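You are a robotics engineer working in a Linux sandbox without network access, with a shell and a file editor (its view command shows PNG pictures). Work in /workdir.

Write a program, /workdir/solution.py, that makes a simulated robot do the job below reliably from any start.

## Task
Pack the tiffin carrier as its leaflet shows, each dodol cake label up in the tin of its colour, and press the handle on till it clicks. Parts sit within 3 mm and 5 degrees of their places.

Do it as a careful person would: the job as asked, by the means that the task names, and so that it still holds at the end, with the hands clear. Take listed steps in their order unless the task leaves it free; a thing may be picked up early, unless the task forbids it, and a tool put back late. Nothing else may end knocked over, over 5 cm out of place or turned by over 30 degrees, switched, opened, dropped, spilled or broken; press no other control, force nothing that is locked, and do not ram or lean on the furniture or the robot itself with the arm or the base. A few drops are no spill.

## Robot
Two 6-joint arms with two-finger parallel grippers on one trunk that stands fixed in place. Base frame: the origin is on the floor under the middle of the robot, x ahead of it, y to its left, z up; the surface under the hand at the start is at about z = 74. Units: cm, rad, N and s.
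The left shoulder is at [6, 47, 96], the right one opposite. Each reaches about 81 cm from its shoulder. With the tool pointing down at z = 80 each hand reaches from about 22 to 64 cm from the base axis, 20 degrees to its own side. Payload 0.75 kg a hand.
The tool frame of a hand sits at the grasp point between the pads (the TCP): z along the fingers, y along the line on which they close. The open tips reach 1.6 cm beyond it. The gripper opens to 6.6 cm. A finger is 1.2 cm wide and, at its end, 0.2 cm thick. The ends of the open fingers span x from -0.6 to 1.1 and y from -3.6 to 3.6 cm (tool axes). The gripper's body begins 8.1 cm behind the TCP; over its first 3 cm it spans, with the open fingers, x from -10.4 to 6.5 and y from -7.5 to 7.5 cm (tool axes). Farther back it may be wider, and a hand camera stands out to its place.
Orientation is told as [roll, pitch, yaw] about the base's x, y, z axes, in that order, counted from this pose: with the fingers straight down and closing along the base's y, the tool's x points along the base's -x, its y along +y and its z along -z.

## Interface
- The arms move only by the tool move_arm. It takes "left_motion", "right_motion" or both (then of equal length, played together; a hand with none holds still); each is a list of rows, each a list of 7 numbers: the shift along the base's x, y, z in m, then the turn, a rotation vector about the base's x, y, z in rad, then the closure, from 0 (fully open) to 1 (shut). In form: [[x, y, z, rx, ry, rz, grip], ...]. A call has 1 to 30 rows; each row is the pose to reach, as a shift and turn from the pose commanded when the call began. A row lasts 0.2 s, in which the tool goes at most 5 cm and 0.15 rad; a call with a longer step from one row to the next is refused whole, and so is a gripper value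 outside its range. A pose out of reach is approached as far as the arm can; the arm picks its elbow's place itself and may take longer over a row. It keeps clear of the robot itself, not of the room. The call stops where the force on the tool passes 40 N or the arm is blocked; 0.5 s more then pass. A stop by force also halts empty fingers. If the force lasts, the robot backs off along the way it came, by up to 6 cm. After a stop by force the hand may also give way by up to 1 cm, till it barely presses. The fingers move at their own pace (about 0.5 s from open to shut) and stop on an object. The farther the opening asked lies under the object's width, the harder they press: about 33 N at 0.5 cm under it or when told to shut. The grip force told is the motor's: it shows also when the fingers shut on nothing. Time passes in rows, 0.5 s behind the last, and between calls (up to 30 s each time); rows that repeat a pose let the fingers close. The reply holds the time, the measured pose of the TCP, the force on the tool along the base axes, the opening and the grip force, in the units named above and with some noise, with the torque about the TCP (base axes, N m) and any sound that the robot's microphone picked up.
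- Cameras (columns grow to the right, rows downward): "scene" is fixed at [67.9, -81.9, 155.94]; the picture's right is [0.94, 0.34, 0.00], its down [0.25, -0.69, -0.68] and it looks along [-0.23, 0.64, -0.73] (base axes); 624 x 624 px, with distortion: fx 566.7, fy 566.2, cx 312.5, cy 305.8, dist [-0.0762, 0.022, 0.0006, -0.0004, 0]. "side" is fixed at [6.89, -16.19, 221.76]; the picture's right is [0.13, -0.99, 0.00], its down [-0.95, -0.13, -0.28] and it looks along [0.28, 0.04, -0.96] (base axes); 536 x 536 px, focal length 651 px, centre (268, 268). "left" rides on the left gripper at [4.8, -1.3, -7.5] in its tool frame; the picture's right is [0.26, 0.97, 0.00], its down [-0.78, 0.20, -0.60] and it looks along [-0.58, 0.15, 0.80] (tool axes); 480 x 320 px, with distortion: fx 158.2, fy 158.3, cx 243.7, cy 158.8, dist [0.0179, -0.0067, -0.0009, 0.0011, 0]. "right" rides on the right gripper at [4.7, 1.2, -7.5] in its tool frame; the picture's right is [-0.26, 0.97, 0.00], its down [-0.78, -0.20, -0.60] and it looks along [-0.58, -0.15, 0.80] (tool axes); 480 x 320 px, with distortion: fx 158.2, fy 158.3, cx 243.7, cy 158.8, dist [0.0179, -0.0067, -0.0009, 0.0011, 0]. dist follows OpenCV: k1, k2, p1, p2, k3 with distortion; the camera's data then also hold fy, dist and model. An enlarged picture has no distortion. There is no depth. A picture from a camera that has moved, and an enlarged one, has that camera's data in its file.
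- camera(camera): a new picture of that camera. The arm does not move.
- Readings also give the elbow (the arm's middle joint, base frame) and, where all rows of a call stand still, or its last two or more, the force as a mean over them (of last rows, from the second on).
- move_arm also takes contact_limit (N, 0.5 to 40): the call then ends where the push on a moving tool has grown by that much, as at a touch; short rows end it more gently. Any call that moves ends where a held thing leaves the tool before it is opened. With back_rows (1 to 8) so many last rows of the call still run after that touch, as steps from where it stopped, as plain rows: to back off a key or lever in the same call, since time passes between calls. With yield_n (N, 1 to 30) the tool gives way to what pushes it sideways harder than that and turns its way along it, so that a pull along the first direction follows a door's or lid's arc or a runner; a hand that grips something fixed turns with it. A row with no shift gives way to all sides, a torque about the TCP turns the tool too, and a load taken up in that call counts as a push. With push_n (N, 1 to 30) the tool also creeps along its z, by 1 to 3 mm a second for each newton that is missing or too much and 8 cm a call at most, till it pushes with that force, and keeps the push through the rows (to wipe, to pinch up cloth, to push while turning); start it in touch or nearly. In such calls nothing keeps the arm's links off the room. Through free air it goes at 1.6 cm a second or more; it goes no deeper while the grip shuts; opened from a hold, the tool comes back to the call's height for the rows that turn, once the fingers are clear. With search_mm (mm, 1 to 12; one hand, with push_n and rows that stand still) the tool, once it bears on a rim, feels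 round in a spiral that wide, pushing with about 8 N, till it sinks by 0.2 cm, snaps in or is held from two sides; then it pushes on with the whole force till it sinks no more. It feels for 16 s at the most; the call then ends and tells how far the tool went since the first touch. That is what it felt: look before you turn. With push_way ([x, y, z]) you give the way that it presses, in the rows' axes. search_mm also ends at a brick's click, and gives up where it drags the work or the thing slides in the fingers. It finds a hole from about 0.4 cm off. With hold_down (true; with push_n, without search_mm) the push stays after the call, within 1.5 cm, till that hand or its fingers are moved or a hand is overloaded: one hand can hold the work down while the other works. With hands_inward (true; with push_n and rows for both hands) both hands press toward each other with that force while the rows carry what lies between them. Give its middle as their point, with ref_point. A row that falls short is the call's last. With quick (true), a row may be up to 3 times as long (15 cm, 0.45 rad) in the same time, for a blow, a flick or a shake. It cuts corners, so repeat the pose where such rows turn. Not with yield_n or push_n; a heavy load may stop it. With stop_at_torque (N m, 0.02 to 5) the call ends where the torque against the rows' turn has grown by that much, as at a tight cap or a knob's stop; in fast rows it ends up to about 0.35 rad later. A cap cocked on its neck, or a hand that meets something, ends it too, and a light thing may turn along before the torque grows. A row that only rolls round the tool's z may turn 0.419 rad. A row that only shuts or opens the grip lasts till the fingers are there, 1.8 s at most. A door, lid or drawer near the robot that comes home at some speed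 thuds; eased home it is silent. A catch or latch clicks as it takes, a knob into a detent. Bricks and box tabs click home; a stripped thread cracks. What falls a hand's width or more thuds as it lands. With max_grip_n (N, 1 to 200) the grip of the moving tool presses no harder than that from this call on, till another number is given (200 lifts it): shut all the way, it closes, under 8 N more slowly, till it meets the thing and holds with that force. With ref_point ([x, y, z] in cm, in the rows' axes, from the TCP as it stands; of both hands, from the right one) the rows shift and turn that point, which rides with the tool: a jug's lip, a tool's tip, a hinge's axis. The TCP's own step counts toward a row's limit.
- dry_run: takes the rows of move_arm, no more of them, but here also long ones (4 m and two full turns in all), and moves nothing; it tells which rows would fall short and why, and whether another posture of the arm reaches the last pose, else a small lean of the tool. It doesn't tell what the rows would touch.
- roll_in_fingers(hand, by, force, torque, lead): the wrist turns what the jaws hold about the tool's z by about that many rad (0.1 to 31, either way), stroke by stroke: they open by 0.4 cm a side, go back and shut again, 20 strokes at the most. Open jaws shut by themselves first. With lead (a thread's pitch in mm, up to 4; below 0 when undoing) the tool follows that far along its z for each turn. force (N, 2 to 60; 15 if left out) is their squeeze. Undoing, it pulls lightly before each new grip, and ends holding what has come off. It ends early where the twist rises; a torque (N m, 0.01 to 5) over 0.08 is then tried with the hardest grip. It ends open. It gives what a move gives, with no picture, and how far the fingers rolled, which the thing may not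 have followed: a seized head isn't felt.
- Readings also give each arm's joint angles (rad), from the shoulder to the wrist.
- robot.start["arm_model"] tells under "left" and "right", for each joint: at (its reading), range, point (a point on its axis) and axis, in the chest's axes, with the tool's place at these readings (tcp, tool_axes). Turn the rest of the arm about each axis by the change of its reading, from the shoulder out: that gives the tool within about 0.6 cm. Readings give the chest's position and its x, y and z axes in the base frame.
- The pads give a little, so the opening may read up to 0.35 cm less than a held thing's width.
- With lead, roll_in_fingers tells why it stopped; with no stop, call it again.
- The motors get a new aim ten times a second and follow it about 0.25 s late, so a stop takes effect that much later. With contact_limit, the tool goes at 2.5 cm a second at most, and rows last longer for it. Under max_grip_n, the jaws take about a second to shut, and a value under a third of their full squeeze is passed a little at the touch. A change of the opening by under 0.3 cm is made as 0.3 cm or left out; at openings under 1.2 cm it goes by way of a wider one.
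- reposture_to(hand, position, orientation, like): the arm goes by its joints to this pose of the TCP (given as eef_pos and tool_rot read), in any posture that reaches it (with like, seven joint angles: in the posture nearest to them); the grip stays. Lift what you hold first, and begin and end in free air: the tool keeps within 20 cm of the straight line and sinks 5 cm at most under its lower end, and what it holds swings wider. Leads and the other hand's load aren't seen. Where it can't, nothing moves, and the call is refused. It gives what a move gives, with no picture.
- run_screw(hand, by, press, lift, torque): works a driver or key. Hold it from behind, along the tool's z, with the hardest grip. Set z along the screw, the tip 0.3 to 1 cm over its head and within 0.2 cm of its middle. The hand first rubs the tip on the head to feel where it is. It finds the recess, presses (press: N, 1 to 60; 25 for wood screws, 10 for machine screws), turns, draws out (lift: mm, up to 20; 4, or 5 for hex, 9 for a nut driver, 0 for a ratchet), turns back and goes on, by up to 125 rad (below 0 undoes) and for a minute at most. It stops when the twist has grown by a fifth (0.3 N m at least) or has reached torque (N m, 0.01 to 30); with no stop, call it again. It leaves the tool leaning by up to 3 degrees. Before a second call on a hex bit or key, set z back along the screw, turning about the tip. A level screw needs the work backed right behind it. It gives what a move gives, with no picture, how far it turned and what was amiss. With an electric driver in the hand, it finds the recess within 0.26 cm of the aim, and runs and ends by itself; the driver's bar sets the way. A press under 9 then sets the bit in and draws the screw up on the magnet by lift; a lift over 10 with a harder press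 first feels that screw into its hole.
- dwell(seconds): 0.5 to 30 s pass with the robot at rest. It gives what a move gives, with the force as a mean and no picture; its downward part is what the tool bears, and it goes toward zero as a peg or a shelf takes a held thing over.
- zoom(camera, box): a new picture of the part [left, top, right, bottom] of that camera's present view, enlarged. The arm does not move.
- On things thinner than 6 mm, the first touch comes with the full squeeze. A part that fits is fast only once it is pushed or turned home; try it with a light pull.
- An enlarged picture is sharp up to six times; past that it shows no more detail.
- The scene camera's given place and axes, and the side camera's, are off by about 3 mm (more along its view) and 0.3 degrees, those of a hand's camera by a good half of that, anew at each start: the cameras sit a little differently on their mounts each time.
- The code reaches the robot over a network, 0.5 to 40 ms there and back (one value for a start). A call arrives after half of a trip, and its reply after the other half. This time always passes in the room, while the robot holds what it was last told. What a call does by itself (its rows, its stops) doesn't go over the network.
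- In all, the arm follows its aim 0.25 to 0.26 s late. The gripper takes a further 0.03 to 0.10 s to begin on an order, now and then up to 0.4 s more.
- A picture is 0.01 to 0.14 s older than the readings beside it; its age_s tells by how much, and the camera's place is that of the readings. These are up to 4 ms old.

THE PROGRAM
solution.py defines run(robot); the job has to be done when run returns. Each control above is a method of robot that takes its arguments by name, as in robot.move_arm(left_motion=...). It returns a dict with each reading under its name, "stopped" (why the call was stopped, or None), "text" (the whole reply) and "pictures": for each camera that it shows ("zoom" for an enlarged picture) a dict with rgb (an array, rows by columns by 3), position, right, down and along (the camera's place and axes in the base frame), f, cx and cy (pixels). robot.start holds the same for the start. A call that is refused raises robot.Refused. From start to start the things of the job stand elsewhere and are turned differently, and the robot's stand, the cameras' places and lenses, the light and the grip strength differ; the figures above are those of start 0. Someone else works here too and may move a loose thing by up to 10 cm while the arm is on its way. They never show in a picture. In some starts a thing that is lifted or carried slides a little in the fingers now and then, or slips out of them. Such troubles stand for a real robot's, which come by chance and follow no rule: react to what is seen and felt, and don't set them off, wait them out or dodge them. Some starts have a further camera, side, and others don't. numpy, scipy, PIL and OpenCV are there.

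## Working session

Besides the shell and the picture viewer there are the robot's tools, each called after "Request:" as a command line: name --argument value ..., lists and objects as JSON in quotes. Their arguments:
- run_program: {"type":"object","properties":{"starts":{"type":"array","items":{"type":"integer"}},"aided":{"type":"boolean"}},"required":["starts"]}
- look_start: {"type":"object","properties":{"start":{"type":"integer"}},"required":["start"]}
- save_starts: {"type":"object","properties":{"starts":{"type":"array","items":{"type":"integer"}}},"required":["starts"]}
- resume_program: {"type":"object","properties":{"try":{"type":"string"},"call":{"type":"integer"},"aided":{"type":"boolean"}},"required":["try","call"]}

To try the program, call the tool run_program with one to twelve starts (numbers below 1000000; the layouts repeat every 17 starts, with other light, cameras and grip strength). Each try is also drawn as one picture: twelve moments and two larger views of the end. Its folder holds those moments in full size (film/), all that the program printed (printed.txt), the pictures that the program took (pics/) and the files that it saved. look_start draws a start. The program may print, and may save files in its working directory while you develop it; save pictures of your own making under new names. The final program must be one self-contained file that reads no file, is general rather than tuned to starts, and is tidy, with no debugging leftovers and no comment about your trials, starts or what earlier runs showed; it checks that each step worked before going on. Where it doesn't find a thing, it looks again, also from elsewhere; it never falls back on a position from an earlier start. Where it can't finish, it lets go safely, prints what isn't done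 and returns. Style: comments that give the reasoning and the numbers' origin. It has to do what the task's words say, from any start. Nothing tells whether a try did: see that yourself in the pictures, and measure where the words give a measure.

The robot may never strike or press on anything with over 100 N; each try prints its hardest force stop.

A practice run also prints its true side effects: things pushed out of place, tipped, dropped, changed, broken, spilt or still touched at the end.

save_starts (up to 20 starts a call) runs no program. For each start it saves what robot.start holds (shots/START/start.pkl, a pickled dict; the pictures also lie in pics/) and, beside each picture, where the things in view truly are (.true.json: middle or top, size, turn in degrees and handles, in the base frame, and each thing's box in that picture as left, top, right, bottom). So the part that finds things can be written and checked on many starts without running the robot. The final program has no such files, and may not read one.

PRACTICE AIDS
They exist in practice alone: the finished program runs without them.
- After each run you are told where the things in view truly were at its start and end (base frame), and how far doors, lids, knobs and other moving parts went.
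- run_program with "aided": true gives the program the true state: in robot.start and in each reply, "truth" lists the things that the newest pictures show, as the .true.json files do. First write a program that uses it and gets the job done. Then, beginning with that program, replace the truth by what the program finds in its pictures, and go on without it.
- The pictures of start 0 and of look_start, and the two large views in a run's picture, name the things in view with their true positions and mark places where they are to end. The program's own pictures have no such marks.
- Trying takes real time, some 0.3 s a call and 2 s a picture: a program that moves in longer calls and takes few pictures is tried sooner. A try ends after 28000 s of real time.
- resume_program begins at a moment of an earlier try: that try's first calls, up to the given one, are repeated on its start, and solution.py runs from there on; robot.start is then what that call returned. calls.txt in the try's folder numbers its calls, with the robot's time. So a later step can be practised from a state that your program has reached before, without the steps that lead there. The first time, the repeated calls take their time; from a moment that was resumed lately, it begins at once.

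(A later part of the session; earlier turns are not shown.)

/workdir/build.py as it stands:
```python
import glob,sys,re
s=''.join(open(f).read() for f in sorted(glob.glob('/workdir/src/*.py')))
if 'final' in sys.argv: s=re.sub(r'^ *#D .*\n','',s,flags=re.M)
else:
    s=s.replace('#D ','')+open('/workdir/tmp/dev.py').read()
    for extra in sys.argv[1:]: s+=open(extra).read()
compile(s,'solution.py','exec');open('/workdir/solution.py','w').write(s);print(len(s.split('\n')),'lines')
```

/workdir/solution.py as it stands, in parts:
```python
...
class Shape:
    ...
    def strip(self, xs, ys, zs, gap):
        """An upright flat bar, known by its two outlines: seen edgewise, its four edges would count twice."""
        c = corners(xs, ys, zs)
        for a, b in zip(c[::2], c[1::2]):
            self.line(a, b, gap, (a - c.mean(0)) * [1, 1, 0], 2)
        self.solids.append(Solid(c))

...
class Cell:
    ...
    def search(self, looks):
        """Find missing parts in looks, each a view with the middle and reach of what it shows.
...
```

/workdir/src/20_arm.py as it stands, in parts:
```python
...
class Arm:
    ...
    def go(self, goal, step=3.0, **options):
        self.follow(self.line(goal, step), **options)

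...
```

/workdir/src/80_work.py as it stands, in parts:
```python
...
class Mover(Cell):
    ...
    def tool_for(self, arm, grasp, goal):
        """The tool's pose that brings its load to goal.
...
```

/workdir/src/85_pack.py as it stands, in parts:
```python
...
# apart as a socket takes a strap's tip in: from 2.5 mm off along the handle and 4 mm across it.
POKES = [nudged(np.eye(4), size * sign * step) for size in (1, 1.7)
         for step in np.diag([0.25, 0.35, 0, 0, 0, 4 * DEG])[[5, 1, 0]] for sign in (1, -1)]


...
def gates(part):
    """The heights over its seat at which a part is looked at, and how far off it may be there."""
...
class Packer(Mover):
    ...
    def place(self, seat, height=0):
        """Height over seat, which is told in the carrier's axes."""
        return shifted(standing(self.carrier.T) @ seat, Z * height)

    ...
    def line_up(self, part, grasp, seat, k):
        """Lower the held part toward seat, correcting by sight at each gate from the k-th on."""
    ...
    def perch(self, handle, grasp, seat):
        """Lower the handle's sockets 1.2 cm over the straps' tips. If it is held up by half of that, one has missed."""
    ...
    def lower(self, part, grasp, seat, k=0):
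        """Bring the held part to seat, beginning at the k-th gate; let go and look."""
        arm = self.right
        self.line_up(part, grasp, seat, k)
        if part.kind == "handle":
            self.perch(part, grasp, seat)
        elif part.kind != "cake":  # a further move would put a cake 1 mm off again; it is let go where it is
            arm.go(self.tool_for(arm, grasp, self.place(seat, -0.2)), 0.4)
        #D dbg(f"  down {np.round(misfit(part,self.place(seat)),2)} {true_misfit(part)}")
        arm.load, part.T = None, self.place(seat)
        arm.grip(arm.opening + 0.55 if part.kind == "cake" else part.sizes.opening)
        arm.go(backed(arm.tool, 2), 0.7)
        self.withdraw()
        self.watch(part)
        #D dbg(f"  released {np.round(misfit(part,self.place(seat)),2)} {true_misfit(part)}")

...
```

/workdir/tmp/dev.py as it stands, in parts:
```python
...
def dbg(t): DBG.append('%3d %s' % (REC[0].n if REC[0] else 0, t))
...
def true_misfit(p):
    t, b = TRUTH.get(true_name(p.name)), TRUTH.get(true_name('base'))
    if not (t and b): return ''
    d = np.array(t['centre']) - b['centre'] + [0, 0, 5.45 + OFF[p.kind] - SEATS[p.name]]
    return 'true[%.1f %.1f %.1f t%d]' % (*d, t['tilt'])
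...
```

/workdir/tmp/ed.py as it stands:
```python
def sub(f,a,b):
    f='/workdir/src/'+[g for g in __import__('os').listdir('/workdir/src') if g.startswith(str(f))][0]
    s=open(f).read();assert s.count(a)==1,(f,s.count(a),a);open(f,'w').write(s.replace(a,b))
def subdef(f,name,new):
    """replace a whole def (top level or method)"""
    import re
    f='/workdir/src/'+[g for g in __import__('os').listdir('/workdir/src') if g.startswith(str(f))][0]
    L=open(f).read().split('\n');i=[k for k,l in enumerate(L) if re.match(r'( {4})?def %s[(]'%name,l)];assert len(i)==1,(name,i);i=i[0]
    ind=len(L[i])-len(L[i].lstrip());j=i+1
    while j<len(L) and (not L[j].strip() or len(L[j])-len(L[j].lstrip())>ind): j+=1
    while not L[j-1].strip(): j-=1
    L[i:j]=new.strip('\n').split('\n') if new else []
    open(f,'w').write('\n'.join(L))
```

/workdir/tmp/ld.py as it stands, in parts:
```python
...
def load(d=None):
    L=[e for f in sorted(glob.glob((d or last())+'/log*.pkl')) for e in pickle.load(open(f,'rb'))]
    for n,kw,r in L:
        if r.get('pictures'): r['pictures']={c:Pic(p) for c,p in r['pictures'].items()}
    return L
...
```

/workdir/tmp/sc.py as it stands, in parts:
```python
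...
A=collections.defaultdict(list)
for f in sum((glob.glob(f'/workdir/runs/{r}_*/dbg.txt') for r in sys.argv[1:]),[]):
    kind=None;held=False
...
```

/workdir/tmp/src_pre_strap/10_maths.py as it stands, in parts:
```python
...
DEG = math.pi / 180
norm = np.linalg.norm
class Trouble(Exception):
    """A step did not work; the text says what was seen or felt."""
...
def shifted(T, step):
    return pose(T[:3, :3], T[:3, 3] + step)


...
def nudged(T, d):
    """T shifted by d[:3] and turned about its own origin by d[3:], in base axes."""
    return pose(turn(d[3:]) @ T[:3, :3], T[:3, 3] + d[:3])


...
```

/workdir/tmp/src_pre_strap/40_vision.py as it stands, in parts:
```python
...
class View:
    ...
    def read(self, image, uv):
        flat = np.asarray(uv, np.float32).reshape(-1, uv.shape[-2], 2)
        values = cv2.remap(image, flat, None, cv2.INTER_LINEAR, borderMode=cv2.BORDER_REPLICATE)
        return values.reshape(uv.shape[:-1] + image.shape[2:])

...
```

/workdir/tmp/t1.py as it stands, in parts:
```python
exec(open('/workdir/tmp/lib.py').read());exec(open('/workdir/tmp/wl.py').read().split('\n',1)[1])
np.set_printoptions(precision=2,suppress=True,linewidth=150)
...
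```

```bash
cd /workdir; grep -v "travel\|sight \|err=" runs/022_start6003/dbg.txt | cut -c1-150; echo "020_start6003 633 (0,0.25,0,0,0,6)" > tmp/res.txt
```

```text
  2 boards [[0.63, 0.7], [0.73, 0.73]]
  5 survey: boards=2 missing=[] 
  6 MOVE handle right final=True lean=14 level=True [ 44.9 -15.4  75.1] -> [ 54.5 -34.3  93.5] vs[0.0 0.1 -0.0 t92/92 y0]
 16   at grasp d=(-0.06 -0.12 0.18|0.1 0.2 -0.3)
 17   opening 1.67 force 32.8
 19   hold handle 0.60 d=(-0.18 0.01 -0.07|-0.1 0.2 -0.7) vs[0.1 -0.2 0.2 t92/93 y0]
 25    turns 2 -1 0.03
 25    watch [58 47 59 53] 3 dt=0.27 rel[0.21 0.20 0.03 t3/0 y-2]
 28    watch [58 46 58 52] 4 dt=0.07 rel[0.24 0.09 -0.02 t2/0 y-2]
 28   gate 0 h=3.2 0.13 -0.02 t0.7 c0.2
 32    watch [58 44 54 52] 3 dt=0.05 rel[0.19 0.12 -0.02 t1/0 y-1]
 32   gate 1 h=1.6 0.14 -0.12 t0.3 c0.1
 36    watch [58 44 56 52] 3 dt=0.05 rel[0.18 0.08 -0.05 t1/0 y-2]
 36   gate 1 h=1.6 0.09 0.15 t0.1 c0.1
 37   poke 0.30 true[0.0 -0.1 0.3 t2]
 37   down [0.08 0.3  0.01] true[0.0 -0.1 0.3 t2]
 42    watch [58 49 61 52] 2 dt=0.18 rel[0.18 0.06 -0.08 t0/0 y-2]
 42   released [0.19 0.12 0.01] true[0.0 0.0 0.2 t0]
 55   at grasp d=(0.08 0.02 0.18|0.1 -0.4 0.1)
 56   opening 1.67 force 33.4
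 57   press 12 0 z=98.37 o=1.67 true[0.1 0.1 0.1 t0]
 58   press 16 0 z=98.38 o=1.67 true[0.1 0.0 0.1 t0]
 59   press 20 0 z=98.37 o=1.67 true[0.2 0.0 0.1 t1]
 60   ## heard: snap
 60   press 25 1 z=98.08 o=1.65 true[0.2 0.1 0.0 t1]
 63 DONE handle [0. 0. 0.] true[0.0 0.0 0.0 t0]
 67 cpu 29 mem 252
```

Request:
resume_program --try "020_start6003" --call 633 --aided true

```text
start 6003: the program ran to its end; ended at 1228 s after 85 calls; force stops 0; side effects: none; picture: runs/023_start6003/film.png
truly, at the start (base frame, cm): green tiffin tin middle [55.6, -7.6, 83.9], turned -77.0 degrees; green dodol cake middle [39.0, -52.8, 75.8], turned 112.0 degrees; yellow tiffin tin middle [56.5, 32.1, 77.0], turned -90.0 degrees; yellow dodol cake middle [54.2, -19.3, 75.3], turned -12.0 degrees; red tiffin tin middle [40.8, 28.9, 77.0], turned 87.0 degrees; red dodol cake middle [62.8, -35.9, 76.1], turned 15.0 degrees; purple tiffin tin middle [40.6, 2.3, 76.2], turned -11.0 degrees; purple dodol cake middle [40.1, -40.8, 76.1], turned 96.0 degrees; tiffin lid middle [52.1, -52.1, 76.0], turned -167.0 degrees; tiffin handle middle [42.4, -15.6, 75.0], turned -87.0 degrees; tiffin tin board middle [53.1, 24.0, 74.4], turned -90.0 degrees
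truly, at the end (base frame, cm): green tiffin tin middle [54.7, -34.3, 84.7], turned -163.0 degrees; yellow tiffin tin middle [54.7, -34.3, 81.0], turned 16.0 degrees; red tiffin tin middle [54.7, -34.3, 85.0], turned -164.0 degrees; purple tiffin tin middle [54.8, -34.2, 89.0], turned 17.0 degrees; tiffin lid middle [54.7, -34.2, 92.0], turned -149.0 degrees; tiffin handle middle [54.7, -34.3, 95.9], turned -163.0 degrees
Packed the handle.
```

```bash
cd /workdir; awk '$1>=20' runs/023_start6003/dbg.txt | grep -v "travel\|sight \|err=" | cut -c1-150; echo "020_start6003 633 (0.45,0,0,0,0,0)" > tmp/res.txt
```

```text
 25    watch [60 45 59 52] 4 dt=0.48 rel[0.31 0.01 0.04 t3/0 y-1]
 29    watch [59 45 61 52] 2 dt=0.22 rel[0.21 0.01 0.00 t2/0 y-1]
 29   gate 0 h=3.2 0.32 0.00 t1.2 c0.1
 32    watch [59 43 59 54] 0 dt=0.10 rel[0.22 -0.01 -0.07 t1/0 y-1]
 32   gate 0 h=3.2 0.11 0.03 t0.5 c0.1
 35    watch [59 44 54 52] 3 dt=0.11 rel[0.17 0.02 -0.04 t1/0 y-2]
 35   gate 1 h=1.6 0.06 -0.14 t0.2 c0.0
 36   poke 1.09 true[-0.1 -0.3 1.1 t2]
 41    watch [59 43 58 51] 2 dt=0.04 rel[0.28 0.03 -0.08 t1/0 y-1]
 41   gate 1 h=1.6 0.18 0.12 t1.4 c0.1
 44    watch [59 46 58 51] 2 dt=0.06 rel[0.26 0.07 -0.02 t1/0 y-1]
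 44   gate 1 h=1.6 0.09 -0.02 t0.7 c0.1
 45   poke 0.73 true[-0.1 -0.4 0.7 t5]
 50    watch [59 42 55 51] 3 dt=0.07 rel[0.21 0.14 0.02 t3/0 y-1]
 50   gate 1 h=1.6 0.31 0.02 t2.5 c0.2
 53    watch [59 44 58 52] 3 dt=0.12 rel[0.20 0.09 0.01 t1/0 y-1]
 53   gate 1 h=1.6 0.14 0.01 t0.4 c0.0
 58    watch [59 44 58 53] 0 dt=0.03 rel[0.28 -0.02 0.03 t1/0 y-1]
 58   gate 1 h=1.6 0.09 -0.07 t0.5 c0.1
 59   poke 0.47 true[-0.2 -0.2 0.3 t1]
 59   down [0.44 0.47 0.01] true[-0.2 -0.2 0.3 t1]
 64    watch [60 46 64 51] 4 dt=0.21 rel[0.07 0.06 -0.07 t0/0 y1]
 64   released [0.74 0.13 0.02] true[0.0 -0.1 0.2 t0]
 73   at grasp d=(-0.08 0.03 0.07|-0.0 -0.1 0.0)
 74   opening 1.65 force 33.0
 75   press 12 0 z=98.06 o=1.65 true[0.0 0.0 0.1 t0]
 76   press 16 0 z=97.83 o=1.6 true[0.1 0.0 0.1 t0]
 77   press 20 0 z=97.41 o=1.41 true[0.1 0.1 0.0 t0]
 78   ## heard: snap
 78   press 25 1 z=97.34 o=1.41 true[0.1 0.0 0.0 t1]
 81 DONE handle [0. 0. 0.] true[0.0 0.0 0.0 t0]
 85 cpu 54 mem 260
```

Request:
resume_program --try "020_start6003" --call 633 --aided true

```text
start 6003: the program ran to its end; ended at 1615 s after 324 calls; force stops 0; side effects: none; picture: runs/024_start6003/film.png
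truly, at the start (base frame, cm): green tiffin tin middle [55.6, -7.6, 83.9], turned -77.0 degrees; green dodol cake middle [39.0, -52.8, 75.8], turned 112.0 degrees; yellow tiffin tin middle [56.5, 32.1, 77.0], turned -90.0 degrees; yellow dodol cake middle [54.2, -19.3, 75.3], turned -12.0 degrees; red tiffin tin middle [40.8, 28.9, 77.0], turned 87.0 degrees; red dodol cake middle [62.8, -35.9, 76.1], turned 15.0 degrees; purple tiffin tin middle [40.6, 2.3, 76.2], turned -11.0 degrees; purple dodol cake middle [40.1, -40.8, 76.1], turned 96.0 degrees; tiffin lid middle [52.1, -52.1, 76.0], turned -167.0 degrees; tiffin handle middle [42.4, -15.6, 75.0], turned -87.0 degrees; tiffin tin board middle [53.1, 24.0, 74.4], turned -90.0 degrees
truly, at the end (base frame, cm): green tiffin tin middle [54.7, -34.3, 84.7], turned -163.0 degrees; yellow tiffin tin middle [54.7, -34.3, 81.0], turned 16.0 degrees; red tiffin tin middle [54.7, -34.3, 85.0], turned -164.0 degrees; purple tiffin tin middle [54.8, -34.3, 89.0], turned 17.0 degrees; tiffin lid middle [54.8, -34.3, 92.0], turned -149.0 degrees; tiffin handle middle [54.7, -34.3, 95.9], turned -163.0 degrees
Setback: the handle's sockets do not find the straps.
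Packed the handle.
```

```bash
cd /workdir; awk '$1>=20' runs/024_start6003/dbg.txt | grep  "poke\|TROU\|down\|released\|reseat\|DONE\|MOVE" | cut -c1-110
```

```text
 42   poke 1.21 true[-0.7 -0.2 1.2 t1]
 57   poke 1.22 true[-0.6 -0.1 1.2 t2]
 67   poke 1.11 true[-0.6 -0.2 1.1 t2]
 87   poke 1.14 true[-0.6 -0.4 1.1 t1]
103   poke 1.23 true[-0.7 0.2 1.2 t2]
116   poke 1.09 true[-0.7 -0.2 1.0 t2]
134   poke 1.23 true[-0.5 -0.1 1.3 t1]
146   poke 1.23 true[-0.7 -0.1 1.2 t1]
162   poke 1.26 true[-0.6 -0.2 1.2 t1]
175   poke 1.26 true[-0.4 -0.8 1.2 t0]
185   poke 1.15 true[-0.8 0.5 1.2 t1]
190   poke 1.20 true[-1.1 -0.3 1.2 t1]
199 TROUBLE the handle's sockets do not find the straps
215 MOVE handle right final=True lean=14 level=True [ 44.8 -15.3  75.1] -> [ 54.5 -34.3  93.5] vs[0.0 0.0 -0.0
243   poke 1.21 true[-0.5 -0.3 1.2 t1]
249   poke 1.21 true[-0.5 -0.2 1.2 t0]
267   poke 1.25 true[-0.5 -0.2 1.2 t0]
277   poke 1.25 true[-0.4 -0.7 1.2 t0]
283   poke 1.14 true[-0.6 0.1 1.2 t1]
290   poke 1.06 true[-0.7 -0.3 1.1 t2]
296   poke 0.31 true[-0.2 0.0 0.2 t1]
296   down [0.31 0.31 0.01] true[-0.2 0.0 0.2 t1]
301   released [0.61 0.1  0.02] true[0.0 0.0 0.2 t0]
320 DONE handle [0. 0. 0.] true[0.0 0.0 0.0 t0]
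```

```bash
cd /workdir; cat > tmp/e1.py <<'E'
from ed import *
sub(85,'''POKES = [nudged(np.eye(4), size * sign * step) for size in (1, 1.7)
         for step in np.diag([0.25, 0.35, 0, 0, 0, 4 * DEG])[[5, 1, 0]] for sign in (1, -1)]
''','''POKES = [np.zeros(6)] + [size * sign * step for size in (1, 1.7)
                         for step in np.diag([0.25, 0.35, 0, 0, 0, 4 * DEG])[[5, 0, 1]] for sign in (1, -1)]
''')
subdef(85,'perch','''    def perch(self, handle, grasp, seat, k):
        """Lower the handle's sockets 1.2 cm over the straps' tips. If it is held up by half of that, one has missed."""
        arm = self.right
        for poke in POKES:
            aim = seat @ nudged(np.eye(4), poke)
            self.line_up(handle, grasp, aim, k)
            tool = self.tool_for(arm, grasp, self.place(aim))
            arm.go(tool, 0.4)
            #D dbg(f"  poke {arm.tool[2,3]-tool[2,3]:.2f} {true_misfit(handle)}")
            if arm.tool[2, 3] - tool[2, 3] < 0.6:
                return
            k = 1
            arm.go(shifted(arm.tool, gates(handle)[k][0] * Z), 0.5)
        raise Trouble("the handle's sockets do not find the straps")
''')
sub(85,'''        self.line_up(part, grasp, seat, k)
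        if part.kind == "handle":
            self.perch(part, grasp, seat)
        elif part.kind != "cake":  # a''','''        (self.perch if part.kind == "handle" else self.line_up)(part, grasp, seat, k)
        if part.kind in ("tin", "lid"):  # a''')
E
cd tmp; python e1.py; cd ..; python build.py; grep -n "def perch" -B3 -A28 src/85_pack.py | cut -c1-130 | sed -n '1,5p;17,32p'
cat > tmp/fin.py <<'E'
exec(open('/workdir/tmp/lib.py').read())
for d in sum((sorted(glob.glob(f'/workdir/runs/{r}_*')) for r in sys.argv[1:]),[]):
    if not os.path.exists(d+'/dbg.txt'): continue
    T={};o={}
    for f in sorted(glob.glob(d+'/log*.pkl')):
      for n,kw,r in pickle.load(open(f,'rb')):
        now={t['name']:t for t in r.get('truth',[])};T.update(now)
        for c in ('green','yellow','red','purple'):
            a,b=now.get(c+' dodol cake'),now.get(c+' tiffin tin')
            if a and b: o[c]=np.subtract(a['centre'],b['centre'])[:2]
    if not T: continue
    ch=['green tiffin tin','yellow tiffin tin','red tiffin tin','purple tiffin tin','tiffin lid']
    P=np.array([T[n]['centre'][:2] for n in ch])
    print(d[14:].ljust(14),'cake',np.array([norm(v) for v in o.values()]),'step',norm(np.diff(P,axis=0),axis=1),'base',norm(P[1:]-P[0],axis=1))
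print(T['tiffin lid'])
E
python tmp/fin.py 019 020
```

```text
2496 lines
288-                return
289-        raise Trouble(f"the {part.name} does not line up with the carrier")
290-
291:    def perch(self, handle, grasp, seat, k):
292-        """Lower the handle's sockets 1.2 cm over the straps' tips. If it is held up by half of that, one has missed."""
304-        raise Trouble("the handle's sockets do not find the straps")
305-
306-    def lower(self, part, grasp, seat, k=0):
307-        """Bring the held part to seat, beginning at the k-th gate; let go and look."""
308-        arm = self.right
309-        (self.perch if part.kind == "handle" else self.line_up)(part, grasp, seat, k)
310-        if part.kind in ("tin", "lid"):  # a further move would put a cake 1 mm off again; it is let go where it is
311-            arm.go(self.tool_for(arm, grasp, self.place(seat, -0.2)), 0.4)
312-        #D dbg(f"  down {np.round(misfit(part,self.place(seat)),2)} {true_misfit(part)}")
313-        arm.load, part.T = None, self.place(seat)
314-        arm.grip(arm.opening + 0.55 if part.kind == "cake" else part.sizes.opening)
315-        arm.go(backed(arm.tool, 2), 0.7)
316-        self.withdraw()
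317-        self.watch(part)
318-        #D dbg(f"  released {np.round(misfit(part,self.place(seat)),2)} {true_misfit(part)}")
319-
019_start103   cake [0.1 0.1 0.1 0.1] step [0.  0.  0.1 0.1] base [0.   0.   0.1  0.14]
019_start106   cake [7.83 0.5  0.1  0.3 ] step [3.67 3.98 4.12 2.91] base [3.67 0.32 4.43 7.34]
019_start107   cake [0.1  0.14 0.1  0.1 ] step [0.1  0.14 0.   0.1 ] base [0.1 0.1 0.1 0.2]
019_start5001  cake [0.1  0.1  0.14 0.1 ] step [0.  0.1 0.1 0.1] base [0.  0.1 0.  0.1]
019_start5006  cake [0.1 0.  0.  0. ] step [0.14 0.2  0.14 0.  ] base [0.14 0.14 0.   0.  ]
019_start5010  cake [0.1 0.1 0.  0.1] step [0.  0.1 0.  0.1] base [0.  0.1 0.1 0. ]
019_start5014  cake [0.  0.1 0.1 0. ] step [0.  0.  0.  0.1] base [0.  0.  0.  0.1]
019_start5030  cake [ 0.1  38.15 35.97 68.58] step [ 0.1  64.07 16.81 61.05] base [ 0.1  64.09 47.83 13.31]
020_start106   cake [0.   0.14 0.1  0.14] step [0.   0.   0.1  0.14] base [0.   0.   0.1  0.22]
020_start5030  cake [0.1 0.1 0.1 0.1] step [0.  0.1 0.1 0.1] base [0.  0.1 0.  0.1]
020_start6001  cake [0.14 0.1  0.1  0.1 ] step [0.  0.1 0.1 0. ] base [0.  0.1 0.  0. ]
020_start6003  cake [0.   0.1  0.22 0.14] step [0.   0.14 0.   0.14] base [0.   0.14 0.14 0.2 ]
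020_start6008  cake [0.   0.14 0.   0.1 ] step [0.  0.  0.  0.1] base [0.  0.  0.  0.1]
020_start6010  cake [0.   0.1  0.14 0.14] step [0.  0.1 0.  0. ] base [0.  0.1 0.1 0.1]
020_start6011  cake [0.1 0.1 0.  0.1] step [0.1  0.   0.   0.14] base [0.1  0.1  0.1  0.22]
020_start6012  cake [0.14 0.1  0.14 0.  ] step [0.  0.  0.  0.1] base [0.  0.  0.  0.1]
020_start6014  cake [0.1  0.14 0.   0.  ] step [0.1  0.1  0.14 0.1 ] base [0.1  0.   0.14 0.1 ]
020_start6015  cake [0.1  0.14 0.1  0.1 ] step [0.  0.  0.  0.1] base [0.  0.  0.  0.1]
{'name': 'tiffin lid', 'centre': [50.9, -25.3, 92.0], 'size': [10.1, 10.1, 2.8], 'yaw': -7.0, 'tilt': 0, 'foot_top_z': [90.6, 93.4]}
```

```bash
cd /workdir; cat > tmp/e1.py <<'E'
from ed import *
sub(85,'''        (self.perch if part.kind == "handle" else self.line_up)(part, grasp, seat, k)
''','''        if part.kind == "handle":
            self.perch(part, grasp, seat, k)
        else:
            self.line_up(part, grasp, seat, k)
''')
E
cd tmp; python e1.py; cd ..; python build.py final; cat > tmp/tidy.py <<'E'
import re,ast,collections
s=open('/workdir/solution.py').read()
for i,l in enumerate(s.split('\n'),1):
    if len(l)>120: print(i,len(l),l.strip())
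t=ast.parse(s);words=collections.Counter(re.findall(r'\w+',re.sub(r'#.*','',s)))
for n in ast.walk(t):
    if isinstance(n,(ast.FunctionDef,ast.ClassDef)) and words[n.name]<2 and not n.name.startswith('__'): print('unused',n.name)
    if isinstance(n,ast.Name) and isinstance(n.ctx,ast.Store) and words[n.id]<2: print('unused',n.id)
    if isinstance(n,ast.Attribute) and isinstance(n.ctx,ast.Store) and words[n.attr]<2: print('unused',n.attr)
    if isinstance(n,ast.alias) and words[(n.asname or n.name)]<2: print('unused',n.name)
    if isinstance(n,ast.FunctionDef):
        loads={x.id for x in ast.walk(n) if isinstance(x,ast.Name) and isinstance(x.ctx,ast.Load)}
        for x in ast.walk(n):
            if isinstance(x,ast.Name) and isinstance(x.ctx,ast.Store) and x.id not in loads and x.id!='_': print('local',n.name,x.id)
        for a in n.args.args:
            if a.arg not in loads and a.arg!='self': print('arg',n.name,a.arg)
for i,l in enumerate(s.split('\n'),1):
    if re.search(r'dbg|truth|\btrial|\bruns?\b|open\(',l): print('?',i,l.strip()[:110])
E
python tmp/tidy.py; sed -n 1,45p solution.py
```

```text
2413 lines
68 125 return np.asarray(points, float) @ np.swapaxes(T[..., :3, :3], -1, -2) + (T[:3, 3] if T.ndim == 2 else T[:, None, :3, 3])
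951 121 merits.append((view.strength(uv, normals, signs, 0.06 * view.scale(start[:3, 3])) - 0.2).sum() if len(uv) else 0)
1301 123 self.boards += [board.T for board in boards[len(self.boards):] if max(match(view, board) for view in views) > 0.45]
1317 123 leading = [Part(kind, T) for _, T in leads(view, middle, reach, kind, shape.plain if kind == "tin" else shape)]
1464 121 return [min(hand_gap(gripper_shape(opening, side), backed(T, d), straps) for side in (-1, 1)) for d in distances]
2130 121 # Both are known to be there, so less will do: straps are faint, and between them a cake is small in the picture.
2266 121 above = [k for k, (height, _) in enumerate(gates(part)) if height > over + 0.5 * (part.kind != "cake") - 0.2]
2331 122 views = self.come_over(part, backed(part.T @ grasp.held, 7 * (part.kind == "handle")), entry_height(part))
unused run
unused KNOB_TOP
? 694 # Fixed draws from a normal distribution, to spread trial poses over a doubt.
? 924 def seek(view, body, doubt, reach, trials=60):
? 928 of many trial poses are fitted, and then poses close to the best of these.
? 932 poses, fits = [nudged(guess, d * doubt) for d in DRAWS[:trials]], []
? 940 poses, reach = [nudged(best[1], 0.4 * d * doubt) for d in DRAWS[:1 + trials // 2]], min(reach, 0.8)
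? 2398 def run(robot):
import contextlib
import copy
import functools
import itertools
import math
from collections import namedtuple

import cv2
import numpy as np
from scipy import ndimage
from scipy.optimize import linprog
from scipy.spatial import ConvexHull
from scipy.spatial.transform import Rotation

# ----------------------------------------------------------------------------
# Poses: 4 x 4 matrices, lengths in cm, angles in rad
# ----------------------------------------------------------------------------

X, Y, Z = np.eye(3)
DOWN = np.diag([-1.0, 1.0, -1.0])  # the tool's axes at roll = pitch = yaw = 0
DEG = math.pi / 180
norm = np.linalg.norm


class Trouble(Exception):
    """A step did not work; the text says what was seen or felt."""


def unit(v):
    v = np.asarray(v, float)
    return v / np.maximum(norm(v, axis=-1, keepdims=True), 1e-12)


def turn(v):
    """The rotation matrix of a rotation vector."""
    return cv2.Rodrigues(np.asarray(v, float).reshape(3, 1))[0]


def rotvec(R):
    return Rotation.from_matrix(R).as_rotvec()


def swing(a, b):
    """The shortest rotation that takes direction a to direction b."""
    axis = np.cross(unit(a), unit(b))
```

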